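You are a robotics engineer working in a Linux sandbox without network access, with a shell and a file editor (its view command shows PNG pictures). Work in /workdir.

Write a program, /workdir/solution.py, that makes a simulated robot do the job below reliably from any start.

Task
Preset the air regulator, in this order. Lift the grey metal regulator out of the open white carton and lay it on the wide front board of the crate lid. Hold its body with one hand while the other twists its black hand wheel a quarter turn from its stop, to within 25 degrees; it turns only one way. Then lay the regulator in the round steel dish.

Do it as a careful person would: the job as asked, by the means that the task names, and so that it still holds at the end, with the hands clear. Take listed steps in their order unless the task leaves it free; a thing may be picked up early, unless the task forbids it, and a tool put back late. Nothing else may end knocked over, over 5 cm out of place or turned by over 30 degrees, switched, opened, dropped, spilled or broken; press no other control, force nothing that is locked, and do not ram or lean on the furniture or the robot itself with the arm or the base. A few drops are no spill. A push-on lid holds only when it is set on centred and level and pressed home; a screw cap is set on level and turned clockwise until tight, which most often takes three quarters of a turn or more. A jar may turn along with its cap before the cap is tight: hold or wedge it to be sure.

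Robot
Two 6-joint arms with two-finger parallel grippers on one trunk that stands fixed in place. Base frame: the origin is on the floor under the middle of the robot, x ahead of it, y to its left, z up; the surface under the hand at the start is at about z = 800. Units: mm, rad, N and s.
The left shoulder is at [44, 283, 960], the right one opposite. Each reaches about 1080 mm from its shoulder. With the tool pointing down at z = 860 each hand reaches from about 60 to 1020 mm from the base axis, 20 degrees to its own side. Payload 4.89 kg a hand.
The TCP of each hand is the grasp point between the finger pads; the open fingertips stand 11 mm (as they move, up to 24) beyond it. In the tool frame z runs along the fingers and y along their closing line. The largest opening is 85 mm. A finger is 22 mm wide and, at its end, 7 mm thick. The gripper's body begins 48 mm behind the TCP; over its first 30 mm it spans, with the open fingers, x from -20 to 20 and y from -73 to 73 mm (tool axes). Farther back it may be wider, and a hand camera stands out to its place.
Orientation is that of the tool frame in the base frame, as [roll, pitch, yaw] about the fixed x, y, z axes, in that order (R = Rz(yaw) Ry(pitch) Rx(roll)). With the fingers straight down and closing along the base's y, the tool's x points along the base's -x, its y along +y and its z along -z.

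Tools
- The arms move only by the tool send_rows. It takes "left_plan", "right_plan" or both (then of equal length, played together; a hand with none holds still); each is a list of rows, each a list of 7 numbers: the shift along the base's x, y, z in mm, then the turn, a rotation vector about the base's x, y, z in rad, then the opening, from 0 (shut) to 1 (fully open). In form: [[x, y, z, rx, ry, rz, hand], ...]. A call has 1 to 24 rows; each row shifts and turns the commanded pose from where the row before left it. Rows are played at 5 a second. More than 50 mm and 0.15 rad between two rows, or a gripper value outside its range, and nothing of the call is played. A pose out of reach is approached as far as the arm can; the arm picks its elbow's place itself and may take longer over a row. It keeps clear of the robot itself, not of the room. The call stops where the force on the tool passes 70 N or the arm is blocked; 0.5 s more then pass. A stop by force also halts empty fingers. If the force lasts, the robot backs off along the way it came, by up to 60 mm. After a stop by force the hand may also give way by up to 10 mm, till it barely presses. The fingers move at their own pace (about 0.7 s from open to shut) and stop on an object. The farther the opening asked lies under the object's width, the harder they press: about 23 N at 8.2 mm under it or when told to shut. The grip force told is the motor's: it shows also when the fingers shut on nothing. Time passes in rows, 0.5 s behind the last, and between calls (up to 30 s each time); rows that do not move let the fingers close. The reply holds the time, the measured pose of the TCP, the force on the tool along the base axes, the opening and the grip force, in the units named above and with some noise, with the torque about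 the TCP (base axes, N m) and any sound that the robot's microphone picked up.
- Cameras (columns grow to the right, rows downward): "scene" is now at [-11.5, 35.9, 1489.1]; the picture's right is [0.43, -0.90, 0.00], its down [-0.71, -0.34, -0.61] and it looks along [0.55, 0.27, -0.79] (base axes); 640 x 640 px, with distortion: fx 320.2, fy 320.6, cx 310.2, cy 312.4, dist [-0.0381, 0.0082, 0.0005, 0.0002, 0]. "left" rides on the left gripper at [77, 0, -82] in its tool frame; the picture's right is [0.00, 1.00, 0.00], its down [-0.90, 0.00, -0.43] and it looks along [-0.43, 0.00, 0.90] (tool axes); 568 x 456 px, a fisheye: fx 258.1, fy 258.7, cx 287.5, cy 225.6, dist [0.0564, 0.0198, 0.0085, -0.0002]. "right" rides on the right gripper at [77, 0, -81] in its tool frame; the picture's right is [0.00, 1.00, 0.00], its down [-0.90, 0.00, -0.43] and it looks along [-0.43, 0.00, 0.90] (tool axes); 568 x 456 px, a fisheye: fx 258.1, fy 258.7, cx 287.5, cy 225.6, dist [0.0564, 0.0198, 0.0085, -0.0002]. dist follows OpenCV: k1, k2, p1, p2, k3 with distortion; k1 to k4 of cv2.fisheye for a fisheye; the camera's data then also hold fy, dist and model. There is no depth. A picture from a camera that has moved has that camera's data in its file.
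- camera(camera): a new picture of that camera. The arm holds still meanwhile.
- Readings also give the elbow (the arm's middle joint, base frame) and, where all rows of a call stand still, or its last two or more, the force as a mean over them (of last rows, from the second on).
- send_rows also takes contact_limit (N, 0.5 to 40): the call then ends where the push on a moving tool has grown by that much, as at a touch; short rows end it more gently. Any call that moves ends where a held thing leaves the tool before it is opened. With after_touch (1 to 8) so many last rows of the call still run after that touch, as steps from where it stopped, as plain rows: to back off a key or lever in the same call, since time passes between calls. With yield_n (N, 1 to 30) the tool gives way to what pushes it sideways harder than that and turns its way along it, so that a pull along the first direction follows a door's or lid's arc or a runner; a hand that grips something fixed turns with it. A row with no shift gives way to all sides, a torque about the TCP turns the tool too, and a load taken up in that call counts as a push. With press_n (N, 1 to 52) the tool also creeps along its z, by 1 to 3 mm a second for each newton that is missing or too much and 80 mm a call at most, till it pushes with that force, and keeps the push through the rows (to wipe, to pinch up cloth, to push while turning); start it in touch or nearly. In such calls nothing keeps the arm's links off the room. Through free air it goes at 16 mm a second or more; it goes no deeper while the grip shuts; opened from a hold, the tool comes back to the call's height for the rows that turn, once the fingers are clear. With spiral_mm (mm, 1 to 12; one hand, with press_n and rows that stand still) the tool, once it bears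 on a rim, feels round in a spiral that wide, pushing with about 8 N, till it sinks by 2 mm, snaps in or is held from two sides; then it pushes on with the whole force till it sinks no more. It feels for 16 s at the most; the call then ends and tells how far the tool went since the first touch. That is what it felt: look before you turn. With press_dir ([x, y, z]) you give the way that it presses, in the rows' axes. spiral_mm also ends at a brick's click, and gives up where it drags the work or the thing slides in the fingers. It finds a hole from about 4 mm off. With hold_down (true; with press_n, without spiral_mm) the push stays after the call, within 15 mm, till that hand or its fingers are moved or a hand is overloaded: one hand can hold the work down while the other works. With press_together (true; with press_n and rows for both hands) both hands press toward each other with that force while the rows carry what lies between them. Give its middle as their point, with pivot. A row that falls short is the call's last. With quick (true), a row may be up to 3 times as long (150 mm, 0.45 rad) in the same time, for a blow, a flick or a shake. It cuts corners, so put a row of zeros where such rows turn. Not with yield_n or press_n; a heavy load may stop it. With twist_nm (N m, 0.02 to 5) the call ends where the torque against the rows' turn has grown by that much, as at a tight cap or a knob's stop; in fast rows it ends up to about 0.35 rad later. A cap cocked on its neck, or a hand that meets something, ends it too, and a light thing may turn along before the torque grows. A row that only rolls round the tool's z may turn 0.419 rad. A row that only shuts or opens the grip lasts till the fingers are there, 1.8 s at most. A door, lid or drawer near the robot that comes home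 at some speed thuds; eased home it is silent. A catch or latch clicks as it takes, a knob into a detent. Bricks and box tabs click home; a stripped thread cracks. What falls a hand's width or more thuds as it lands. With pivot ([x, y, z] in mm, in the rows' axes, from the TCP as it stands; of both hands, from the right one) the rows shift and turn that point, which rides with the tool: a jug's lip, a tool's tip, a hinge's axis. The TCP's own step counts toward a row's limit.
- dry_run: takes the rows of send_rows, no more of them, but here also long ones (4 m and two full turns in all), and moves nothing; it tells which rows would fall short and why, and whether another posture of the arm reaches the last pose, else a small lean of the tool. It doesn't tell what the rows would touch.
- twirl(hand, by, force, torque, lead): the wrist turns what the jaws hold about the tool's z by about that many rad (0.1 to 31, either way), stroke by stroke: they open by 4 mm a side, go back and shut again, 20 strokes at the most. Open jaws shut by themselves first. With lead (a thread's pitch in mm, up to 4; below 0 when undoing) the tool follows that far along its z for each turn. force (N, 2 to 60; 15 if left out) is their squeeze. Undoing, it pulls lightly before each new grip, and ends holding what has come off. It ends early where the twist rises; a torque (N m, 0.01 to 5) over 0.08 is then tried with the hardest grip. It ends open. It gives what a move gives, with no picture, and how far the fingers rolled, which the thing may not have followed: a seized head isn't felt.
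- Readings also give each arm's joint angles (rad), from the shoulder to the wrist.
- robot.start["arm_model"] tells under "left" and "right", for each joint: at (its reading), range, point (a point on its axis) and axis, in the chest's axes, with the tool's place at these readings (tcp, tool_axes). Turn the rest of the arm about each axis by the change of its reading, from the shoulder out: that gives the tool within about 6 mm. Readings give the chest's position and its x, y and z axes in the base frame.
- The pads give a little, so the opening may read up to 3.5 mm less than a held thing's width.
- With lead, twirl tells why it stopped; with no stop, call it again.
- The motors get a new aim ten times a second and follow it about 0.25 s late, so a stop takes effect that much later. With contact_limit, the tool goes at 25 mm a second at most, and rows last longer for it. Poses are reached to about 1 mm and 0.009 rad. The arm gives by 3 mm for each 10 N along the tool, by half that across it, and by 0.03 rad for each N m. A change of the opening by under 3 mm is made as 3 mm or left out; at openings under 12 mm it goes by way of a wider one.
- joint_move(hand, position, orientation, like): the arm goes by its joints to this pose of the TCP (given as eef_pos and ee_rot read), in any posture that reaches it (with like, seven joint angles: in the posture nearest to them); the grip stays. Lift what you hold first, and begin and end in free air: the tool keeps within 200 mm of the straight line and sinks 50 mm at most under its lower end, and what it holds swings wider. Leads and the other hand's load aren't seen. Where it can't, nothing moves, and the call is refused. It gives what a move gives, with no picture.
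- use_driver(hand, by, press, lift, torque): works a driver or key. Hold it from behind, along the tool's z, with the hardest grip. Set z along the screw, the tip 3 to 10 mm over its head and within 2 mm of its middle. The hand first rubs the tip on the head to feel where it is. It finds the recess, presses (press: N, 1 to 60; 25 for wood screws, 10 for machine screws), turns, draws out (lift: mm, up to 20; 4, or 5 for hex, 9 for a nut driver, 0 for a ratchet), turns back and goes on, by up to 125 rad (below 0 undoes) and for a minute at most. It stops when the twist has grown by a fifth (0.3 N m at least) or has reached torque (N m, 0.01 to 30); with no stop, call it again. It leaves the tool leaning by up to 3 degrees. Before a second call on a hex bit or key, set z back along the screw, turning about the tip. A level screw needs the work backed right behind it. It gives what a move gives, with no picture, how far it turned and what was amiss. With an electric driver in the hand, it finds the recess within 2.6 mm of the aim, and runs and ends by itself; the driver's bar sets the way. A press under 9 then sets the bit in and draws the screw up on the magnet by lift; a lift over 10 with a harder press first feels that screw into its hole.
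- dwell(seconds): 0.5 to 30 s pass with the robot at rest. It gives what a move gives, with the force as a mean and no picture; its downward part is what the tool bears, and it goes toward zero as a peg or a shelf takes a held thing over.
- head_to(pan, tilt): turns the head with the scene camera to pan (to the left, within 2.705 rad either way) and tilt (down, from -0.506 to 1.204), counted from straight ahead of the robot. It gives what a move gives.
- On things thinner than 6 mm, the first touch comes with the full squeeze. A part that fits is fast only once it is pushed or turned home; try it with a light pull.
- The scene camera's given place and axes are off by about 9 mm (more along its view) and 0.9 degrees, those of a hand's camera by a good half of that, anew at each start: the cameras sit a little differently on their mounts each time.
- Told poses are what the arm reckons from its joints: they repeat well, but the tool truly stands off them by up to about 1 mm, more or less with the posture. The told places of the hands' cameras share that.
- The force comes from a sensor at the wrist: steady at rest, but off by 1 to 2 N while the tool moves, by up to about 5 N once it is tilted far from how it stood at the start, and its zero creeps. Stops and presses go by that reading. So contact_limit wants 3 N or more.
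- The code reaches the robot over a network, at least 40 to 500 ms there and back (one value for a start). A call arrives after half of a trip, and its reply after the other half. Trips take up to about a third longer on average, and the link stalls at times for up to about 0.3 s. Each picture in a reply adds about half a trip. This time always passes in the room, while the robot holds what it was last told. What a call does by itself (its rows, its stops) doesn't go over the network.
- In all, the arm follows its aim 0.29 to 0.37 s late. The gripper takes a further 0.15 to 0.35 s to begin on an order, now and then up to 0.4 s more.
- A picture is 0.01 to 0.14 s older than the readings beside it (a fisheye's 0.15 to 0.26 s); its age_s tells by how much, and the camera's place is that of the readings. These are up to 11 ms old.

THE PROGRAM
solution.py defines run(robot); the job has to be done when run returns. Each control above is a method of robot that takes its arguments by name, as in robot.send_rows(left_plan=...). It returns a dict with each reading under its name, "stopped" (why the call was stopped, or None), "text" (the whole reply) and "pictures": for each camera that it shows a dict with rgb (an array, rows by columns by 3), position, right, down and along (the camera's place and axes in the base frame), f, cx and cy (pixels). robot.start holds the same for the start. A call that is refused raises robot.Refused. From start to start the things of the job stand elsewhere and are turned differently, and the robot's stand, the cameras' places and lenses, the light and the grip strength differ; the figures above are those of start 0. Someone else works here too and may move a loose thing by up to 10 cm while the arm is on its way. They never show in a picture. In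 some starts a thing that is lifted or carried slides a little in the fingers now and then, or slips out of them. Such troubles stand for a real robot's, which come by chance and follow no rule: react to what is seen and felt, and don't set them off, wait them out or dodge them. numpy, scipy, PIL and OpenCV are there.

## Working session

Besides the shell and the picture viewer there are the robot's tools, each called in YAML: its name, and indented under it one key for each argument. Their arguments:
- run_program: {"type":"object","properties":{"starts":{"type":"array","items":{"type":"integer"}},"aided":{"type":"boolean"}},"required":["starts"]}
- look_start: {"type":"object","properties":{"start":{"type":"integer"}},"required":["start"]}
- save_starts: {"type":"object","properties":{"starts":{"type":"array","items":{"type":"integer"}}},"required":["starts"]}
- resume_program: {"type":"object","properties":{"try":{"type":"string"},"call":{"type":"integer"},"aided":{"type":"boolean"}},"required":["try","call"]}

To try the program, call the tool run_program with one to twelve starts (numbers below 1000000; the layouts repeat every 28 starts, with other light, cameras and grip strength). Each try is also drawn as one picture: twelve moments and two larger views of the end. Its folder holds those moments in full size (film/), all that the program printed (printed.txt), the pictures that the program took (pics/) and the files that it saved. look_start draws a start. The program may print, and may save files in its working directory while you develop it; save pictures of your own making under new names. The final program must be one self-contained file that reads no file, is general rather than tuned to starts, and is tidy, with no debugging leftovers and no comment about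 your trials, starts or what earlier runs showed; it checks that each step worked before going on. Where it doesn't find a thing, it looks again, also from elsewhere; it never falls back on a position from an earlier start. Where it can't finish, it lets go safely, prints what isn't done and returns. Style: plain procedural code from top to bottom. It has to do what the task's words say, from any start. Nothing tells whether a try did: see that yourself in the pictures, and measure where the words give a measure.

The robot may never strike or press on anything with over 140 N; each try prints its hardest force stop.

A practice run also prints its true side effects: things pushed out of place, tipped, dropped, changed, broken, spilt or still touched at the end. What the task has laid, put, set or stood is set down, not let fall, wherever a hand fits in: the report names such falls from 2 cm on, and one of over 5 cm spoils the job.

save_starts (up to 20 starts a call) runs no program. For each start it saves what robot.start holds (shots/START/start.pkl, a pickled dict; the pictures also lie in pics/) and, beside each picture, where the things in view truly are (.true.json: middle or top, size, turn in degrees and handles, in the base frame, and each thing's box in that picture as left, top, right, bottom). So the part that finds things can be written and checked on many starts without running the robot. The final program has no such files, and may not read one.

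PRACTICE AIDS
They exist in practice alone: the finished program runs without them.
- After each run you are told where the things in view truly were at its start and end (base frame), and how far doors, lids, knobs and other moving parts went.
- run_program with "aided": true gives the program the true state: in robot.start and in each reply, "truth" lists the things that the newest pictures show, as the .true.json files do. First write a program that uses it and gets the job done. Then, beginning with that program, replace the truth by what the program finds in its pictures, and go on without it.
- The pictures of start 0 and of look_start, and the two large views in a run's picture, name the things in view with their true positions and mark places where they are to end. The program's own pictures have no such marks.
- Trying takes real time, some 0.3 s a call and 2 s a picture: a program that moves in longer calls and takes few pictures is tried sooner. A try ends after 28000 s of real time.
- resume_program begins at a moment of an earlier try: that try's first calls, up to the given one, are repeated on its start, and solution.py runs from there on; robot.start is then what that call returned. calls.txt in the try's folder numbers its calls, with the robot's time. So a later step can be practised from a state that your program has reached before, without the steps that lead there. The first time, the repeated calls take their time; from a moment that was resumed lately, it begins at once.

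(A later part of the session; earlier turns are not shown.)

run_program:
  starts: [56,113,226,339,452,565,678,791,904,1017,1130,1243]
  aided: true

```text
start 56: the program ran to its end; ended at 142 s after 84 calls; force stops 0; side effects: none; picture: runs/018_start56/film.png
truly, at the start (base frame, mm): air regulator middle [851.0, 141.0, 828.0], turned -88.0 degrees; front lid board top [415.0, -30.0, 817.0], turned -90.0 degrees; regulator hand wheel middle [854.0, 46.0, 828.0], turned to -0.0 degrees (shut 0.0, open 2160.0); parts dish top [459.0, -208.0, 831.0], turned -25.0 degrees; steel parts dish middle [459.0, -208.0, 838.0], turned -25.0 degrees; 8 x 20 x 6 mm valve seat middle [605.0, 162.0, 804.0], turned -90.0 degrees; grey wiper ring middle [635.0, 202.0, 805.0], turned -90.0 degrees; rubber valve cup middle [635.0, 162.0, 806.0], turned -90.0 degrees; chevron seal set middle [622.0, 108.0, 814.0], turned -90.0 degrees; grey guide bush middle [660.0, 202.0, 808.0], turned -55.0 degrees; small cup bag middle [646.0, 163.0, 804.0]; small bush bag middle [658.0, 203.0, 803.0]; valve parts bag middle [663.0, 181.0, 805.0]; 45 mm O-ring middle [624.0, -204.0, 808.0], turned -90.0 degrees; 53 mm O-ring middle [616.0, -217.0, 804.0], turned -90.0 degrees; flat flange gasket middle [616.0, -215.0, 801.0], turned -90.0 degrees
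truly, at the end (base frame, mm): air regulator middle [460.0, -214.0, 859.0], turned -90.0 degrees; front lid board top [415.0, -30.0, 817.0], turned -90.0 degrees; regulator hand wheel middle [460.0, -309.0, 865.0], turned to 88.6 degrees (shut 0.0, open 2160.0); parts dish top [459.0, -208.0, 831.0], turned -25.0 degrees; regulator adjusting screw middle [460.0, -289.0, 864.0], slid to 0.3 (shut 0.0, open 8.0); steel parts dish middle [459.0, -208.0, 838.0], turned -25.0 degrees; 45 mm O-ring middle [624.0, -204.0, 808.0], turned -90.0 degrees; 53 mm O-ring middle [616.0, -217.0, 804.0], turned -90.0 degrees; flat flange gasket middle [616.0, -215.0, 801.0], turned -90.0 degrees; 9 x 16 x 3.5 mm stem seal middle [622.0, -209.0, 803.0], turned -90.0 degrees; 32 mm O-ring middle [640.0, 420.0, 802.0], turned -90.0 degrees; 28 x 50 x 5 mm rod seal middle [628.0, -103.0, 804.0], turned -90.0 degrees; 46 mm O-ring middle [649.0, -101.0, 815.0], turned -91.0 degrees; 28 x 50 x 7 mm rod seal middle [646.0, -107.0, 810.0], turned -90.0 degrees; grey rubber washer middle [634.0, -105.0, 801.0], turned -90.0 degrees; o-ring bag middle [644.0, -215.0, 804.0]
truly, parts that move: regulator hand wheel turns from 0 (shut) to 2160 (open) degrees: -0 at the start, -0 to 89 on the way, 88.6 at the end; carton lid turns from 0 (shut) to 150 (open) degrees: 150 at the start, 150 to 150 on the way, 150 at the end; regulator adjusting screw slides from 0 (shut) to 8 (open) mm: -0 at the start, -0 to 0.3 on the way, 0.3 at the end
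Done: the regulator is preset and lies in the dish.

start 113: the program ran to its end; ended at 164 s after 84 calls; force stops 0; side effects: none; picture: runs/018_start113/film.png
truly, at the start (base frame, mm): air regulator middle [901.0, 191.0, 828.0], turned -88.0 degrees; front lid board top [465.0, 20.0, 817.0], turned -90.0 degrees; regulator hand wheel middle [904.0, 96.0, 828.0], turned to -0.0 degrees (shut 0.0, open 2160.0); parts dish top [486.0, -214.0, 831.0], turned 58.0 degrees; 8 x 20 x 6 mm valve seat middle [655.0, 212.0, 804.0], turned -90.0 degrees; chevron seal set middle [672.0, 158.0, 814.0], turned -90.0 degrees; steel parts dish middle [486.0, -214.0, 838.0], turned 58.0 degrees; grey wiper ring middle [685.0, 252.0, 805.0], turned -90.0 degrees; rubber valve cup middle [685.0, 212.0, 806.0], turned -90.0 degrees; thermal switch middle [655.0, 127.0, 804.0], turned -88.0 degrees; small cup bag middle [696.0, 213.0, 804.0]; grey guide bush middle [710.0, 252.0, 808.0], turned -55.0 degrees; small bush bag middle [708.0, 253.0, 803.0]; valve parts bag middle [713.0, 231.0, 805.0]; chevron seal set middle [698.0, 119.0, 821.0], turned 122.0 degrees; chevron seal set middle [718.0, 158.0, 814.0], turned -90.0 degrees
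truly, at the end (base frame, mm): air regulator middle [486.0, -220.0, 859.0], turned -90.0 degrees; front lid board top [465.0, 20.0, 817.0], turned -90.0 degrees; regulator hand wheel middle [486.0, -314.0, 865.0], turned to 87.7 degrees (shut 0.0, open 2160.0); parts dish top [486.0, -214.0, 831.0], turned 58.0 degrees; regulator adjusting screw middle [486.0, -295.0, 864.0], slid to 0.3 (shut 0.0, open 8.0); steel parts dish middle [486.0, -214.0, 838.0], turned 58.0 degrees; 53 mm O-ring middle [666.0, -167.0, 804.0], turned -90.0 degrees; 45 mm O-ring middle [674.0, -154.0, 808.0], turned -90.0 degrees; flat flange gasket middle [666.0, -165.0, 801.0], turned -90.0 degrees; 9 x 16 x 3.5 mm stem seal middle [672.0, -159.0, 803.0], turned -90.0 degrees; o-ring bag middle [695.0, -165.0, 804.0]; 32 mm O-ring middle [690.0, 470.0, 802.0], turned -90.0 degrees; 28 x 50 x 5 mm rod seal middle [678.0, -53.0, 804.0], turned -90.0 degrees; 14 mm O-ring middle [714.0, -180.0, 802.0], turned -90.0 degrees; 14 mm O-ring middle [714.0, -165.0, 802.0], turned -90.0 degrees; small o-ring bag middle [720.0, -165.0, 802.0]
truly, parts that move: regulator hand wheel turns from 0 (shut) to 2160 (open) degrees: -0 at the start, -0 to 87.8 on the way, 87.7 at the end; carton lid turns from 0 (shut) to 150 (open) degrees: 150 at the start, 150 to 150 on the way, 150 at the end; regulator adjusting screw slides from 0 (shut) to 8 (open) mm: -0 at the start, -0 to 0.3 on the way, 0.3 at the end
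Done: the regulator is preset and lies in the dish.

start 226: the program ran to its end; ended at 143 s after 84 calls; force stops 0; side effects: none; picture: runs/018_start226/film.png
truly, at the start (base frame, mm): air regulator middle [901.0, 191.0, 828.0], turned -88.0 degrees; front lid board top [465.0, 20.0, 817.0], turned -90.0 degrees; regulator hand wheel middle [904.0, 96.0, 828.0], turned to -0.0 degrees (shut 0.0, open 2160.0); parts dish top [518.0, -262.0, 831.0], turned -106.0 degrees; steel parts dish middle [518.0, -262.0, 838.0], turned -106.0 degrees; grey wiper ring middle [685.0, 252.0, 805.0], turned -90.0 degrees; grey guide bush middle [710.0, 252.0, 808.0], turned -55.0 degrees; rubber valve cup middle [685.0, 212.0, 806.0], turned -90.0 degrees; 8 x 20 x 6 mm valve seat middle [655.0, 212.0, 804.0], turned -90.0 degrees; small cup bag middle [696.0, 213.0, 804.0]; small bush bag middle [708.0, 253.0, 803.0]; valve parts bag middle [713.0, 231.0, 805.0]; chevron seal set middle [672.0, 158.0, 814.0], turned -90.0 degrees; chevron seal set middle [718.0, 158.0, 814.0], turned -90.0 degrees; dark red port plug middle [672.0, 158.0, 806.0], turned -90.0 degrees; chevron seal set middle [698.0, 119.0, 821.0], turned 122.0 degrees
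truly, at the end (base frame, mm): air regulator middle [519.0, -269.0, 859.0], turned -91.0 degrees; front lid board top [465.0, 20.0, 817.0], turned -90.0 degrees; regulator hand wheel middle [518.0, -363.0, 865.0], turned to 88.7 degrees (shut 0.0, open 2160.0); parts dish top [518.0, -262.0, 831.0], turned -106.0 degrees; regulator adjusting screw middle [518.0, -344.0, 864.0], slid to 0.3 (shut 0.0, open 8.0); steel parts dish middle [518.0, -262.0, 838.0], turned -106.0 degrees; 53 mm O-ring middle [666.0, -167.0, 804.0], turned -90.0 degrees; flat flange gasket middle [666.0, -165.0, 801.0], turned -90.0 degrees; 45 mm O-ring middle [674.0, -154.0, 808.0], turned -90.0 degrees; 9 x 16 x 3.5 mm stem seal middle [672.0, -159.0, 803.0], turned -90.0 degrees; o-ring bag middle [695.0, -165.0, 804.0]; 14 mm O-ring middle [714.0, -180.0, 802.0], turned -90.0 degrees; 14 mm O-ring middle [714.0, -165.0, 802.0], turned -90.0 degrees; small o-ring bag middle [720.0, -165.0, 802.0]; 14 mm O-ring middle [727.0, -173.0, 803.0], turned -90.0 degrees; 32 mm O-ring middle [690.0, 470.0, 802.0], turned -90.0 degrees
truly, parts that move: regulator hand wheel turns from 0 (shut) to 2160 (open) degrees: -0 at the start, -0 to 88.8 on the way, 88.7 at the end; carton lid turns from 0 (shut) to 150 (open) degrees: 150 at the start, 150 to 150 on the way, 150 at the end; regulator adjusting screw slides from 0 (shut) to 8 (open) mm: -0 at the start, -0 to 0.3 on the way, 0.3 at the end
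Done: the regulator is preset and lies in the dish.

start 339: the program ran to its end; ended at 185 s after 117 calls; force stops 0; side effects: none; picture: runs/018_start339/film.png
truly, at the start (base frame, mm): air regulator middle [951.0, 191.0, 828.0], turned -88.0 degrees; front lid board top [515.0, 20.0, 817.0], turned -90.0 degrees; parts dish top [509.0, -262.0, 831.0], turned -44.0 degrees; steel parts dish middle [509.0, -262.0, 838.0], turned -44.0 degrees; 8 x 20 x 6 mm valve seat middle [705.0, 212.0, 804.0], turned -90.0 degrees; chevron seal set middle [722.0, 158.0, 814.0], turned -90.0 degrees; rubber valve cup middle [735.0, 212.0, 806.0], turned -90.0 degrees; thermal switch middle [705.0, 127.0, 804.0], turned -88.0 degrees; grey wiper ring middle [735.0, 252.0, 805.0], turned -90.0 degrees; small cup bag middle [746.0, 213.0, 804.0]; 53 mm O-ring middle [716.0, -167.0, 804.0], turned -90.0 degrees; 45 mm O-ring middle [724.0, -154.0, 808.0], turned -90.0 degrees; flat flange gasket middle [716.0, -165.0, 801.0], turned -90.0 degrees; 9 x 16 x 3.5 mm stem seal middle [722.0, -159.0, 803.0], turned -90.0 degrees; grey guide bush middle [760.0, 252.0, 808.0], turned -55.0 degrees; small bush bag middle [758.0, 253.0, 803.0]
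truly, at the end (base frame, mm): air regulator middle [510.0, -269.0, 859.0], turned -90.0 degrees; front lid board top [515.0, 20.0, 817.0], turned -90.0 degrees; regulator hand wheel middle [510.0, -363.0, 865.0], turned to 87.3 degrees (shut 0.0, open 2160.0); parts dish top [509.0, -262.0, 831.0], turned -44.0 degrees; regulator adjusting screw middle [510.0, -344.0, 864.0], slid to 0.3 (shut 0.0, open 8.0); steel parts dish middle [509.0, -262.0, 838.0], turned -44.0 degrees; 53 mm O-ring middle [716.0, -167.0, 804.0], turned -90.0 degrees; flat flange gasket middle [716.0, -165.0, 801.0], turned -90.0 degrees; 45 mm O-ring middle [724.0, -154.0, 808.0], turned -90.0 degrees; 9 x 16 x 3.5 mm stem seal middle [722.0, -159.0, 803.0], turned -90.0 degrees; o-ring bag middle [745.0, -165.0, 804.0]; 14 mm O-ring middle [764.0, -180.0, 802.0], turned -90.0 degrees; 14 mm O-ring middle [764.0, -165.0, 802.0], turned -90.0 degrees; small o-ring bag middle [770.0, -165.0, 802.0]; 14 mm O-ring middle [777.0, -173.0, 803.0], turned -90.0 degrees; 32 mm O-ring middle [740.0, 470.0, 802.0], turned -90.0 degrees
truly, parts that move: carton lid turns from 0 (shut) to 150 (open) degrees: 150 at the start, 150 to 150 on the way, 150 at the end; regulator hand wheel turns from 0 (shut) to 2160 (open) degrees: -0 at the start, -0 to 87.5 on the way, 87.3 at the end; regulator adjusting screw slides from 0 (shut) to 8 (open) mm: -0 at the start, -0 to 0.3 on the way, 0.3 at the end
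Done: the regulator is preset and lies in the dish.

start 452: the program ran to its end; ended at 148 s after 84 calls; force stops 0; side effects: none; picture: runs/018_start452/film.png
truly, at the start (base frame, mm): air regulator middle [851.0, 241.0, 828.0], turned -88.0 degrees; front lid board top [415.0, 70.0, 817.0], turned -90.0 degrees; regulator hand wheel middle [854.0, 146.0, 828.0], turned to -0.0 degrees (shut 0.0, open 2160.0); parts dish top [481.0, -194.0, 831.0], turned 82.0 degrees; steel parts dish middle [481.0, -194.0, 838.0], turned 82.0 degrees; 53 mm O-ring middle [616.0, -117.0, 804.0], turned -90.0 degrees; 45 mm O-ring middle [624.0, -104.0, 808.0], turned -90.0 degrees; flat flange gasket middle [616.0, -115.0, 801.0], turned -90.0 degrees; 9 x 16 x 3.5 mm stem seal middle [622.0, -109.0, 803.0], turned -90.0 degrees; o-ring bag middle [645.0, -115.0, 804.0]; 14 mm O-ring middle [664.0, -130.0, 802.0], turned -90.0 degrees; 14 mm O-ring middle [677.0, -123.0, 803.0], turned -90.0 degrees; small o-ring bag middle [670.0, -115.0, 802.0]; steel hex nipple middle [732.0, -119.0, 810.0], turned 88.0 degrees; 46 mm O-ring middle [649.0, -1.0, 815.0], turned -91.0 degrees; 28 x 50 x 7 mm rod seal middle [646.0, -7.0, 810.0], turned -90.0 degrees
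truly, at the end (base frame, mm): air regulator middle [481.0, -199.0, 859.0], turned -90.0 degrees; front lid board top [415.0, 70.0, 817.0], turned -90.0 degrees; regulator hand wheel middle [481.0, -293.0, 865.0], turned to 87.8 degrees (shut 0.0, open 2160.0); parts dish top [481.0, -194.0, 831.0], turned 82.0 degrees; regulator adjusting screw middle [481.0, -274.0, 863.0], slid to 0.3 (shut 0.0, open 8.0); steel parts dish middle [481.0, -194.0, 838.0], turned 82.0 degrees; 53 mm O-ring middle [616.0, -117.0, 804.0], turned -90.0 degrees; 45 mm O-ring middle [624.0, -104.0, 808.0], turned -90.0 degrees; flat flange gasket middle [616.0, -115.0, 801.0], turned -90.0 degrees; 9 x 16 x 3.5 mm stem seal middle [622.0, -109.0, 803.0], turned -90.0 degrees; o-ring bag middle [645.0, -115.0, 804.0]; 14 mm O-ring middle [664.0, -130.0, 802.0], turned -90.0 degrees; 14 mm O-ring middle [664.0, -115.0, 802.0], turned -90.0 degrees; small o-ring bag middle [670.0, -115.0, 802.0]; 32 mm O-ring middle [640.0, 520.0, 802.0], turned -90.0 degrees; 14 mm O-ring middle [677.0, -123.0, 803.0], turned -90.0 degrees
truly, parts that move: regulator hand wheel turns from 0 (shut) to 2160 (open) degrees: -0 at the start, -0 to 87.8 on the way, 87.8 at the end; carton lid turns from 0 (shut) to 150 (open) degrees: 150 at the start, 150 to 150 on the way, 150 at the end; regulator adjusting screw slides from 0 (shut) to 8 (open) mm: -0 at the start, -0 to 0.3 on the way, 0.3 at the end
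Done: the regulator is preset and lies in the dish.

start 565: the program ran to its end; ended at 142 s after 82 calls; force stops 0; side effects: none; picture: runs/018_start565/film.png
truly, at the start (base frame, mm): air regulator middle [851.0, 192.0, 828.0], turned -88.0 degrees; front lid board top [415.0, 20.0, 817.0], turned -90.0 degrees; regulator hand wheel middle [854.0, 97.0, 828.0], turned to -0.0 degrees (shut 0.0, open 2160.0); parts dish top [377.0, -73.0, 831.0], turned 97.0 degrees; grey guide bush middle [660.0, 252.0, 808.0], turned -55.0 degrees; grey wiper ring middle [635.0, 252.0, 805.0], turned -90.0 degrees; small bush bag middle [658.0, 253.0, 803.0]; 32 mm O-ring middle [675.0, 445.0, 802.0], turned -90.0 degrees; open poly bag middle [682.0, 458.0, 801.0]; 32 mm O-ring middle [640.0, 470.0, 802.0], turned -90.0 degrees; valve parts bag middle [663.0, 231.0, 805.0]; rubber valve cup middle [635.0, 212.0, 806.0], turned -90.0 degrees; small cup bag middle [646.0, 213.0, 804.0]; 45 mm O-ring middle [624.0, -154.0, 808.0], turned -90.0 degrees; 53 mm O-ring middle [616.0, -167.0, 804.0], turned -90.0 degrees; 8 x 20 x 6 mm valve seat middle [605.0, 212.0, 804.0], turned -90.0 degrees
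truly, at the end (base frame, mm): air regulator middle [376.0, -76.0, 859.0], turned -91.0 degrees; front lid board top [415.0, 20.0, 817.0], turned -90.0 degrees; regulator hand wheel middle [375.0, -171.0, 864.0], turned to 88.6 degrees (shut 0.0, open 2160.0); regulator adjusting screw middle [376.0, -151.0, 863.0], slid to 0.3 (shut 0.0, open 8.0); steel parts dish middle [377.0, -73.0, 838.0], turned 97.0 degrees; adjustable spanner middle [640.0, -440.0, 808.0], turned -65.0 degrees; 53 mm O-ring middle [616.0, -167.0, 804.0], turned -90.0 degrees; 45 mm O-ring middle [624.0, -154.0, 808.0], turned -90.0 degrees; flat flange gasket middle [616.0, -165.0, 801.0], turned -90.0 degrees; 9 x 16 x 3.5 mm stem seal middle [622.0, -159.0, 803.0], turned -90.0 degrees; 28 x 50 x 5 mm rod seal middle [628.0, -53.0, 804.0], turned -90.0 degrees; grey rubber washer middle [634.0, -55.0, 801.0], turned -90.0 degrees; 43 x 59 x 6.5 mm piston seal middle [615.0, 26.0, 812.0], turned -90.0 degrees; 46 mm O-ring middle [649.0, -51.0, 815.0], turned -91.0 degrees; 28 x 50 x 7 mm rod seal middle [646.0, -56.0, 810.0], turned -90.0 degrees; 64 mm O-ring middle [621.0, 28.0, 817.0], turned -90.0 degrees
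truly, parts that move: regulator hand wheel turns from 0 (shut) to 2160 (open) degrees: -0 at the start, -0 to 88.8 on the way, 88.6 at the end; carton lid turns from 0 (shut) to 150 (open) degrees: 150 at the start, 150 to 150 on the way, 150 at the end; regulator adjusting screw slides from 0 (shut) to 8 (open) mm: -0 at the start, -0 to 0.3 on the way, 0.3 at the end
Done: the regulator is preset and lies in the dish.

start 678: the program ran to its end; ended at 155 s after 90 calls; force stops 0; side effects: none; picture: runs/018_start678/film.png
truly, at the start (base frame, mm): air regulator middle [901.0, 241.0, 828.0], turned -88.0 degrees; front lid board top [465.0, 70.0, 817.0], turned -90.0 degrees; regulator hand wheel middle [904.0, 146.0, 828.0], turned to -0.0 degrees (shut 0.0, open 2160.0); parts dish top [501.0, -301.0, 831.0], turned 161.0 degrees; steel parts dish middle [501.0, -301.0, 838.0], turned 161.0 degrees; 53 mm O-ring middle [666.0, -117.0, 804.0], turned -90.0 degrees; 45 mm O-ring middle [674.0, -104.0, 808.0], turned -90.0 degrees; flat flange gasket middle [666.0, -115.0, 801.0], turned -90.0 degrees; 9 x 16 x 3.5 mm stem seal middle [672.0, -109.0, 803.0], turned -90.0 degrees; o-ring bag middle [695.0, -115.0, 804.0]; 14 mm O-ring middle [714.0, -115.0, 802.0], turned -90.0 degrees; small o-ring bag middle [720.0, -115.0, 802.0]; 28 x 50 x 5 mm rod seal middle [678.0, -3.0, 804.0], turned -90.0 degrees; 28 x 50 x 7 mm rod seal middle [696.0, -7.0, 810.0], turned -90.0 degrees; 46 mm O-ring middle [699.0, -1.0, 815.0], turned -91.0 degrees; grey rubber washer middle [684.0, -5.0, 801.0], turned -90.0 degrees
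truly, at the end (base frame, mm): air regulator middle [501.0, -306.0, 859.0], turned -90.0 degrees; front lid board top [465.0, 70.0, 817.0], turned -90.0 degrees; regulator hand wheel middle [501.0, -400.0, 865.0], turned to 88.6 degrees (shut 0.0, open 2160.0); parts dish top [501.0, -301.0, 831.0], turned 161.0 degrees; regulator adjusting screw middle [501.0, -381.0, 863.0], slid to 0.3 (shut 0.0, open 8.0); steel parts dish middle [501.0, -301.0, 838.0], turned 161.0 degrees; 53 mm O-ring middle [666.0, -117.0, 804.0], turned -90.0 degrees; flat flange gasket middle [666.0, -115.0, 801.0], turned -90.0 degrees; 32 mm O-ring middle [690.0, 520.0, 802.0], turned -90.0 degrees; 45 mm O-ring middle [674.0, -104.0, 808.0], turned -90.0 degrees; adjustable spanner middle [690.0, -390.0, 808.0], turned -65.0 degrees; o-ring bag middle [695.0, -115.0, 804.0]; 14 mm O-ring middle [714.0, -130.0, 802.0], turned -90.0 degrees; 32 mm O-ring middle [725.0, 495.0, 802.0], turned -90.0 degrees; open poly bag middle [732.0, 508.0, 801.0]; 14 mm O-ring middle [714.0, -115.0, 802.0], turned -90.0 degrees
truly, parts that move: regulator hand wheel turns from 0 (shut) to 2160 (open) degrees: -0 at the start, -0 to 88.7 on the way, 88.6 at the end; carton lid turns from 0 (shut) to 150 (open) degrees: 150 at the start, 150 to 150 on the way, 150 at the end; regulator adjusting screw slides from 0 (shut) to 8 (open) mm: -0 at the start, -0 to 0.3 on the way, 0.3 at the end
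Done: the regulator is preset and lies in the dish.

start 791: the program ran to its end; ended at 139 s after 82 calls; force stops 0; side effects: none; picture: runs/018_start791/film.png
truly, at the start (base frame, mm): air regulator middle [951.0, 191.0, 828.0], turned -88.0 degrees; front lid board top [515.0, 20.0, 817.0], turned -90.0 degrees; parts dish top [561.0, -21.0, 831.0], turned -86.0 degrees; grey wiper ring middle [735.0, 252.0, 805.0], turned -90.0 degrees; grey guide bush middle [760.0, 252.0, 808.0], turned -55.0 degrees; small bush bag middle [758.0, 253.0, 803.0]; 53 mm O-ring middle [716.0, -167.0, 804.0], turned -90.0 degrees; 8 x 20 x 6 mm valve seat middle [705.0, 212.0, 804.0], turned -90.0 degrees; flat flange gasket middle [716.0, -165.0, 801.0], turned -90.0 degrees; 45 mm O-ring middle [724.0, -154.0, 808.0], turned -90.0 degrees; 9 x 16 x 3.5 mm stem seal middle [722.0, -159.0, 803.0], turned -90.0 degrees; 32 mm O-ring middle [740.0, 470.0, 802.0], turned -90.0 degrees; rubber valve cup middle [735.0, 212.0, 806.0], turned -90.0 degrees; valve parts bag middle [763.0, 230.0, 805.0]; 32 mm O-ring middle [775.0, 445.0, 802.0], turned -90.0 degrees; small cup bag middle [746.0, 213.0, 804.0]
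truly, at the end (base frame, mm): air regulator middle [560.0, -25.0, 859.0], turned -90.0 degrees; front lid board top [515.0, 20.0, 817.0], turned -90.0 degrees; regulator hand wheel middle [560.0, -120.0, 865.0], turned to 89.4 degrees (shut 0.0, open 2160.0); parts dish top [561.0, -21.0, 831.0], turned -86.0 degrees; regulator adjusting screw middle [560.0, -101.0, 863.0], slid to 0.3 (shut 0.0, open 8.0); steel parts dish middle [561.0, -21.0, 838.0], turned -86.0 degrees; 64 mm O-ring middle [721.0, 27.0, 817.0], turned -90.0 degrees; 43 x 59 x 6.5 mm piston seal middle [715.0, 26.0, 812.0], turned -90.0 degrees; 28 x 50 x 5 mm rod seal middle [728.0, -53.0, 804.0], turned -90.0 degrees; 46 mm O-ring middle [749.0, -51.0, 815.0], turned -91.0 degrees; 28 x 50 x 7 mm rod seal middle [746.0, -57.0, 810.0], turned -90.0 degrees; grey rubber washer middle [734.0, -56.0, 801.0], turned -90.0 degrees; 42 x 65 x 7 mm piston seal middle [723.0, 25.0, 805.0], turned -90.0 degrees; grey rubber diaphragm middle [717.0, 26.0, 801.0], turned -90.0 degrees; 45 mm O-ring middle [724.0, -154.0, 808.0], turned -90.0 degrees; rod seal bag middle [746.0, -63.0, 805.0]
truly, parts that move: carton lid turns from 0 (shut) to 150 (open) degrees: 150 at the start, 150 to 150 on the way, 150 at the end; regulator hand wheel turns from 0 (shut) to 2160 (open) degrees: -0 at the start, -0 to 89.5 on the way, 89.4 at the end; regulator adjusting screw slides from 0 (shut) to 8 (open) mm: -0 at the start, -0 to 0.3 on the way, 0.3 at the end
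Done: the regulator is preset and lies in the dish.

start 904: the program ran to its end; ended at 183 s after 84 calls; force stops 0; side effects: none; picture: runs/018_start904/film.png
truly, at the start (base frame, mm): air regulator middle [901.0, 141.0, 828.0], turned -88.0 degrees; front lid board top [465.0, -30.0, 817.0], turned -90.0 degrees; regulator hand wheel middle [904.0, 46.0, 828.0], turned to -0.0 degrees (shut 0.0, open 2160.0); parts dish top [391.0, -449.0, 831.0], turned -172.0 degrees; 8 x 20 x 6 mm valve seat middle [655.0, 162.0, 804.0], turned -90.0 degrees; chevron seal set middle [672.0, 108.0, 814.0], turned -90.0 degrees; rubber valve cup middle [685.0, 162.0, 806.0], turned -90.0 degrees; thermal switch middle [655.0, 77.0, 804.0], turned -88.0 degrees; grey wiper ring middle [685.0, 202.0, 805.0], turned -90.0 degrees; small cup bag middle [696.0, 163.0, 804.0]; chevron seal set middle [698.0, 69.0, 821.0], turned 122.0 degrees; grey guide bush middle [710.0, 202.0, 808.0], turned -55.0 degrees; chevron seal set middle [718.0, 108.0, 814.0], turned -90.0 degrees; valve parts bag middle [713.0, 181.0, 805.0]; small bush bag middle [708.0, 203.0, 803.0]; steel parts dish middle [391.0, -449.0, 838.0], turned -172.0 degrees
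truly, at the end (base frame, mm): air regulator middle [389.0, -454.0, 859.0], turned -90.0 degrees; front lid board top [465.0, -30.0, 817.0], turned -90.0 degrees; regulator hand wheel middle [389.0, -548.0, 865.0], turned to 87.9 degrees (shut 0.0, open 2160.0); parts dish top [391.0, -449.0, 831.0], turned -172.0 degrees; regulator adjusting screw middle [389.0, -529.0, 863.0], slid to 0.3 (shut 0.0, open 8.0); steel parts dish middle [391.0, -449.0, 838.0], turned -172.0 degrees; open poly bag middle [732.0, 408.0, 801.0]; check card middle [705.0, 565.0, 800.0], turned -94.0 degrees; grey wiper ring middle [685.0, 202.0, 805.0], turned -90.0 degrees; 8 x 20 x 6 mm valve seat middle [655.0, 162.0, 804.0], turned -90.0 degrees; grey guide bush middle [710.0, 202.0, 808.0], turned -55.0 degrees; small bush bag middle [708.0, 203.0, 803.0]; adjustable spanner middle [690.0, -490.0, 808.0], turned -65.0 degrees; rubber valve cup middle [685.0, 162.0, 806.0], turned -90.0 degrees; valve parts bag middle [713.0, 181.0, 805.0]; small cup bag middle [696.0, 163.0, 804.0]
truly, parts that move: regulator hand wheel turns from 0 (shut) to 2160 (open) degrees: -0 at the start, -0 to 88 on the way, 87.9 at the end; carton lid turns from 0 (shut) to 150 (open) degrees: 150 at the start, 150 to 150 on the way, 150 at the end; regulator adjusting screw slides from 0 (shut) to 8 (open) mm: -0 at the start, -0 to 0.3 on the way, 0.3 at the end
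Done: the regulator is preset and lies in the dish.

start 1017: the program ran to its end; ended at 145 s after 84 calls; force stops 0; side effects: none; picture: runs/018_start1017/film.png
truly, at the start (base frame, mm): air regulator middle [901.0, 191.0, 828.0], turned -88.0 degrees; front lid board top [465.0, 20.0, 817.0], turned -90.0 degrees; regulator hand wheel middle [904.0, 96.0, 828.0], turned to -0.0 degrees (shut 0.0, open 2160.0); parts dish top [393.0, -285.0, 831.0], turned 100.0 degrees; steel parts dish middle [393.0, -285.0, 838.0], turned 100.0 degrees; chevron seal set middle [672.0, 158.0, 814.0], turned -90.0 degrees; 8 x 20 x 6 mm valve seat middle [655.0, 212.0, 804.0], turned -90.0 degrees; 53 mm O-ring middle [666.0, -167.0, 804.0], turned -90.0 degrees; thermal switch middle [655.0, 127.0, 804.0], turned -88.0 degrees; 45 mm O-ring middle [674.0, -154.0, 808.0], turned -90.0 degrees; chevron seal set middle [698.0, 119.0, 821.0], turned 122.0 degrees; flat flange gasket middle [666.0, -165.0, 801.0], turned -90.0 degrees; 9 x 16 x 3.5 mm stem seal middle [672.0, -159.0, 803.0], turned -90.0 degrees; rubber valve cup middle [685.0, 212.0, 806.0], turned -90.0 degrees; small cup bag middle [696.0, 213.0, 804.0]; o-ring bag middle [695.0, -165.0, 804.0]
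truly, at the end (base frame, mm): air regulator middle [393.0, -291.0, 859.0], turned -90.0 degrees; front lid board top [465.0, 20.0, 817.0], turned -90.0 degrees; regulator hand wheel middle [394.0, -385.0, 865.0], turned to 87.9 degrees (shut 0.0, open 2160.0); regulator adjusting screw middle [394.0, -366.0, 864.0], slid to 0.3 (shut 0.0, open 8.0); steel parts dish middle [393.0, -285.0, 838.0], turned 100.0 degrees; 32 mm O-ring middle [690.0, 470.0, 802.0], turned -90.0 degrees; 32 mm O-ring middle [725.0, 445.0, 802.0], turned -90.0 degrees; open poly bag middle [732.0, 458.0, 801.0]; grey wiper ring middle [685.0, 252.0, 805.0], turned -90.0 degrees; 8 x 20 x 6 mm valve seat middle [655.0, 212.0, 804.0], turned -90.0 degrees; grey guide bush middle [710.0, 252.0, 808.0], turned -55.0 degrees; 53 mm O-ring middle [666.0, -167.0, 804.0], turned -90.0 degrees; small bush bag middle [708.0, 253.0, 803.0]; flat flange gasket middle [666.0, -165.0, 801.0], turned -90.0 degrees; rubber valve cup middle [685.0, 212.0, 806.0], turned -90.0 degrees; 9 x 16 x 3.5 mm stem seal middle [672.0, -159.0, 803.0], turned -90.0 degrees
truly, parts that move: regulator hand wheel turns from 0 (shut) to 2160 (open) degrees: -0 at the start, -0 to 88 on the way, 87.9 at the end; carton lid turns from 0 (shut) to 150 (open) degrees: 150 at the start, 150 to 150 on the way, 150 at the end; regulator adjusting screw slides from 0 (shut) to 8 (open) mm: -0 at the start, -0 to 0.3 on the way, 0.3 at the end
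Done: the regulator is preset and lies in the dish.

start 1130: the program ran to its end; ended at 143 s after 84 calls; force stops 0; side effects: none; picture: runs/018_start1130/film.png
truly, at the start (base frame, mm): air regulator middle [851.0, 241.0, 828.0], turned -88.0 degrees; front lid board top [415.0, 70.0, 817.0], turned -90.0 degrees; regulator hand wheel middle [854.0, 146.0, 828.0], turned to -0.0 degrees (shut 0.0, open 2160.0); parts dish top [419.0, -369.0, 831.0], turned -172.0 degrees; 53 mm O-ring middle [616.0, -117.0, 804.0], turned -90.0 degrees; 45 mm O-ring middle [624.0, -104.0, 808.0], turned -90.0 degrees; flat flange gasket middle [616.0, -115.0, 801.0], turned -90.0 degrees; 9 x 16 x 3.5 mm stem seal middle [622.0, -109.0, 803.0], turned -90.0 degrees; o-ring bag middle [645.0, -115.0, 804.0]; chevron seal set middle [622.0, 208.0, 814.0], turned -90.0 degrees; chevron seal set middle [648.0, 169.0, 821.0], turned 122.0 degrees; small o-ring bag middle [670.0, -115.0, 802.0]; thermal switch middle [605.0, 177.0, 804.0], turned -88.0 degrees; oval rubber gasket cap middle [623.0, 137.0, 805.0], turned -56.0 degrees; 8 x 20 x 6 mm valve seat middle [605.0, 262.0, 804.0], turned -90.0 degrees; 64 mm O-ring middle [621.0, 77.0, 817.0], turned -90.0 degrees
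truly, at the end (base frame, mm): air regulator middle [419.0, -376.0, 859.0], turned -91.0 degrees; front lid board top [415.0, 70.0, 817.0], turned -90.0 degrees; regulator hand wheel middle [418.0, -470.0, 865.0], turned to 87.4 degrees (shut 0.0, open 2160.0); regulator adjusting screw middle [418.0, -451.0, 864.0], slid to 0.3 (shut 0.0, open 8.0); steel parts dish middle [419.0, -369.0, 838.0], turned -172.0 degrees; grey wiper ring middle [635.0, 302.0, 805.0], turned -90.0 degrees; 8 x 20 x 6 mm valve seat middle [605.0, 262.0, 804.0], turned -90.0 degrees; 32 mm O-ring middle [640.0, 520.0, 802.0], turned -90.0 degrees; grey guide bush middle [660.0, 302.0, 808.0], turned -55.0 degrees; small bush bag middle [658.0, 303.0, 803.0]; rubber valve cup middle [635.0, 262.0, 806.0], turned -90.0 degrees; 32 mm O-ring middle [675.0, 495.0, 802.0], turned -90.0 degrees; small cup bag middle [646.0, 263.0, 804.0]; valve parts bag middle [663.0, 281.0, 805.0]; open poly bag middle [682.0, 508.0, 801.0]; adjustable spanner middle [640.0, -390.0, 808.0], turned -65.0 degrees
truly, parts that move: regulator hand wheel turns from 0 (shut) to 2160 (open) degrees: -0 at the start, -0 to 87.5 on the way, 87.4 at the end; carton lid turns from 0 (shut) to 150 (open) degrees: 150 at the start, 150 to 150 on the way, 150 at the end; regulator adjusting screw slides from 0 (shut) to 8 (open) mm: -0 at the start, -0 to 0.3 on the way, 0.3 at the end
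Done: the regulator is preset and lies in the dish.

start 1243: the program ran to its end; ended at 83 s after 34 calls; force stops 0; side effects: none; picture: runs/018_start1243/film.png
truly, at the start (base frame, mm): air regulator middle [951.0, 141.0, 828.0], turned -88.0 degrees; front lid board top [515.0, -30.0, 817.0], turned -90.0 degrees; regulator hand wheel middle [954.0, 46.0, 828.0], turned to -0.0 degrees (shut 0.0, open 2160.0); parts dish top [488.0, -396.0, 831.0], turned -104.0 degrees; steel parts dish middle [488.0, -396.0, 838.0], turned -104.0 degrees; 53 mm O-ring middle [716.0, -217.0, 804.0], turned -90.0 degrees; 45 mm O-ring middle [724.0, -204.0, 808.0], turned -90.0 degrees; flat flange gasket middle [716.0, -215.0, 801.0], turned -90.0 degrees; 9 x 16 x 3.5 mm stem seal middle [722.0, -209.0, 803.0], turned -90.0 degrees; o-ring bag middle [744.0, -215.0, 804.0]; small o-ring bag middle [770.0, -215.0, 802.0]; 28 x 50 x 5 mm rod seal middle [728.0, -103.0, 804.0], turned -90.0 degrees; 8 x 20 x 6 mm valve seat middle [705.0, 162.0, 804.0], turned -90.0 degrees; 28 x 50 x 7 mm rod seal middle [746.0, -107.0, 810.0], turned -90.0 degrees; 46 mm O-ring middle [749.0, -101.0, 815.0], turned -91.0 degrees; grey rubber washer middle [734.0, -106.0, 801.0], turned -90.0 degrees
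truly, at the end (base frame, mm): air regulator middle [951.0, 141.0, 828.0], turned -88.0 degrees; front lid board top [515.0, -30.0, 817.0], turned -90.0 degrees; regulator hand wheel middle [954.0, 46.0, 828.0], turned to -0.0 degrees (shut 0.0, open 2160.0); parts dish top [488.0, -396.0, 831.0], turned -104.0 degrees; steel parts dish middle [488.0, -396.0, 838.0], turned -104.0 degrees; 32 mm O-ring middle [740.0, 420.0, 802.0], turned -90.0 degrees; 53 mm O-ring middle [716.0, -217.0, 804.0], turned -90.0 degrees; flat flange gasket middle [716.0, -215.0, 801.0], turned -90.0 degrees; 32 mm O-ring middle [775.0, 395.0, 802.0], turned -90.0 degrees; 9 x 16 x 3.5 mm stem seal middle [722.0, -209.0, 803.0], turned -90.0 degrees; 45 mm O-ring middle [724.0, -204.0, 808.0], turned -90.0 degrees; open poly bag middle [782.0, 408.0, 801.0]; grey wiper ring middle [735.0, 202.0, 805.0], turned -90.0 degrees; 8 x 20 x 6 mm valve seat middle [705.0, 162.0, 804.0], turned -90.0 degrees; o-ring bag middle [744.0, -215.0, 804.0]; grey guide bush middle [760.0, 202.0, 808.0], turned -55.0 degrees
truly, parts that move: regulator hand wheel turns from 0 (shut) to 2160 (open) degrees: -0 at the start, -0 to -0 on the way, -0 at the end; carton lid turns from 0 (shut) to 150 (open) degrees: 150 at the start, 150 to 150 on the way, 150 at the end; regulator adjusting screw slides from 0 (shut) to 8 (open) mm: -0 at the start, -0 to -0 on the way, -0 at the end
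Not done: the regulator is not on the board, its wheel is not turned and it is not in the dish
```

```bash
cd /workdir; cut -c1-200 runs/018_start1243/log.txt; cat /tmp/v.py; echo; cat /tmp/det.py; echo; cat /tmp/rank.py; cat dev/ds.py
```

```text
#3 p01 find_board: 505 true [515.0, -30.0, 817.0]
#3 p01 fit_dish: 0.10 [658. 513. 859.] err [169.5 909.2   0. ]
#6 p02 fit_dish: 0.90 [ 488. -397.  859.] err [ 0.3 -0.5 -0. ]
#10 p03 see_regulator: 0.37/0.00 n24 None
#13 p04 see_regulator: 0.18/0.00 n24 None
#16 p05 see_regulator: 0.35/0.00 n24 None
#19 p06 see_regulator: 0.43/0.00 n24 None
#22 p07 see_regulator: 0.05/0.00 n24 None
#25 p08 see_regulator: 0.20/0.00 n24 None
#28 p09 see_regulator: 0.21/0.00 n24 None
#31 p10 see_regulator: 0.29/0.00 n24 None
#34 p11 see_regulator: 0.25/0.00 n24 None
#34 p11 lay_on_board: FAILED
Not done: the regulator is not on the board, its wheel is not turned and it is not in the dish
import sys; sys.path.insert(0,'/workdir/dev')
from ds import *
ims=[]
for f in sys.argv[1:]:
    v,T=lv('../runs/%s.pkl'%f); Tt=truepose(T)
    G,s=fit_regulator(v,Tt,(6,6,4,4,3,5))
    print(f,'sup %.2f look %.2f'%(s,looks_like_regulator(v,G,False)),err(Tt,G),v['lens'].get('age_s'))
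    ims.append(full(v,(G,)))
montage(ims,2)

import sys; sys.path.insert(0,'/workdir/dev')
from ds import *
exec(open('/workdir/dev/p2_motion.py').read())
from multiprocessing import Pool
def job(f):
    v,T=lv(f); Tt=truepose(T)
    if v['opening']<80 or np.allclose(pickle.load(open(f,'rb'))['mount'],np.eye(4)) or 'survey' in v['stack']: return None
    L=open(os.path.dirname(f)+'/log.txt').read(); state['board']=float(L.split('find_board: ')[1].split()[0])
    vis=Tt is not None and in_sight(v,apply(Tt,[(-20,0,26),(30,0,18),(95,0,0)])).all()
    t=time.time(); G=see_regulator(v); t=time.time()-t
    return f[8:-4],vis,None if Tt is None else (Tt[:3,3].round(),round(math.degrees(math.asin(Tt[2,0])))),None if G is None else (err(Tt,G) if Tt is not None else G[:3,3]),t
fs=sorted(glob.glob(sys.argv[1]))
R=[r for r in Pool(os.cpu_count()).map(job,fs,1) if r]
ok=0
for n,vis,tt,e,t in R:
    good=e is not None and len(e)==6 and np.linalg.norm(e[:3])<12 and np.linalg.norm(e[4:])<8
    ok+=good
    if (vis and not good) or (e is not None and not good): print(n,vis,tt,e,'%.0fs'%t)
print(ok,len(R),'mean t',np.mean([r[4] for r in R]))

import sys; sys.path.insert(0,'/workdir/dev')
from ds import *
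exec(open('/workdir/dev/p2_motion.py').read())
from multiprocessing import Pool
def job(f):
    v,T=lv(f); Tt=truepose(T)
    if Tt is None or v['opening']<80 or 'survey' in v['stack'] or Tt[2,3]>830: return None
    out=[]; fp=(0,None)
    for h,sl in LIES:
        r='-'
        for i,g in enumerate(regulator_guesses(v,h,sl)):
            G,s=fit_regulator(v,g,(10,10,8,8,8,8)); s*=looks_like_regulator(v,G,True)
            if apart(G,Tt)[0]<10 and s>.5 and r=='-': r=str(i)
            if apart(G,Tt)[0]>60 and s>fp[0]: fp=(round(s,2),G[:3,3].round())
        out.append(r)
    return f[8:-4],''.join(out),fp
fs=sorted(glob.glob('../runs/01[1-4]_start*/p0[3579].pkl'))
for r in Pool(2).map(job,fs,1):
    if r: print(*r)
from ev import *
def dataset(pat='../runs/0*_start*/p*.pkl',skip=('006',)):
    for f in sorted(glob.glob(pat)):
        if any('/'+s in f for s in skip) and not f.endswith(('p03.pkl','p04.pkl','p06.pkl')): continue
        r=pickle.load(open(f,'rb'))
        if 'mount' not in r or 'truth' not in r: continue
        v,T=lv(f); v['name']=f.split('/')[2][:3]+'/'+f.split('start')[1].split('/')[0]+'/'+f.split('/')[-1][:-4]; v['file']=f
        if np.allclose(r['mount'],np.eye(4)): v['camera']=v['camera']@find_mount(v)[0]
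        yield v,T
```

```bash
cd /workdir/dev && python3 /tmp/v.py 018_start1243/p03 018_start1243/p06; sed -n 1,60p ev.py
```

```text
018_start1243/p03 sup 0.74 look 1.00 [  5.3   3.6 -12.4   3.6  -2.9  -2.1] 0.226
018_start1243/p06 sup 0.70 look 1.00 [ 2.2  8.8 -8.   5.3 -4.  -3.3] 0.223
import pickle,glob,sys,json,os,time
from p1_vision import *
from PIL import Image
def toolpose(st,h): return pose(st[h+'_eef_pos'],Rotation.from_euler('xyz',st[h+'_ee_rot']).as_matrix())
def startview(d,h,mount=np.eye(4)): return make_view(d['pictures'][h],mount,toolpose(d,h),d[h+'_width'])
def loadview(f,mounts):
    r=pickle.load(open(f,'rb')); h=list(r['pictures'])[0]
    if h=='scene': return None,None
    st=r['state']
    v=make_view(r['pictures'][h],mounts[h],toolpose(st,h),st[h+'_width']); v['hand']=h
    return v,{t['name']:t for t in r.get('truth',[])}
def truepose(T):
    if 'air regulator' not in T: return None
    t=T['air regulator']; c=np.array(t['centre']); w=T.get('regulator hand wheel')
    if w: x=unit(-unit(np.array(w['axis']))+2*unit(np.array(w['centre'])-c)+np.array([np.cos(np.radians(t['yaw'])),np.sin(np.radians(t['yaw'])),-w['axis'][2]])*(abs(w['axis'][2])<.2)*(w['axis'][1]*np.sin(np.radians(t['yaw']))+w['axis'][0]*np.cos(np.radians(t['yaw']))<0))
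    else: x=np.array([np.cos(np.radians(t['yaw'])),np.sin(np.radians(t['yaw'])),0])
    y=unit(np.cross(Z,x)); return pose(c,np.column_stack([x,y,np.cross(x,y)]))
def err(Tt,T):
    D=inverse(Tt)@T; return np.r_[D[:3,3],np.degrees(Rotation.from_matrix(D[:3,:3]).as_rotvec())]
def overlay(v,T,outl=regulator_outline,K=2,half=110):
    im=cv2.resize(v['lens']['rgb'],None,fx=K,fy=K,interpolation=cv2.INTER_CUBIC); im=(255*(im/255.)**.7).astype(np.uint8)
    uv=project(v,apply(T,outl(v,T)[0]))
    for p in uv: cv2.circle(im,tuple(((p+.5)*K-.5).round().astype(int).tolist()),1,(255,0,0),-1)
    c=(uv.max(0)+uv.min(0))/2 if len(uv) else np.array([284,228])
    return cv2.getRectSubPix(im,(2*half*K,2*half*K),tuple((c*K).tolist()))
def montage(ims,cols,out='/workdir/view/a.png',sc=1):
    while len(ims)%cols: ims.append(np.zeros_like(ims[0]))
    M=np.vstack([np.hstack(ims[i:i+cols]) for i in range(0,len(ims),cols)])
    if sc!=1: M=cv2.resize(M,None,fx=sc,fy=sc,interpolation=cv2.INTER_AREA)
    Image.fromarray(M).save(out)
np.set_printoptions(suppress=True,precision=1,linewidth=200)
def lv(f):
    r=pickle.load(open(f,'rb')); h=list(r['pictures'])[0]
    v,T=loadview(f,{h:r['mount']}); v['stack']=r['stack']; return v,T
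def full(v,Ts=(),K=1):
    im=v['lens']['rgb'].copy()
    if K!=1: im=cv2.resize(im,None,fx=K,fy=K,interpolation=cv2.INTER_CUBIC)
    for T,c in zip(Ts,((255,0,0),(0,255,0),(0,0,255))):
        if T is None: continue
        for p in project(v,apply(T,regulator_outline(v,T)[0])): cv2.circle(im,tuple(((p+.5)*K-.5).round().astype(int).tolist()),0,c,-1)
    return im
```

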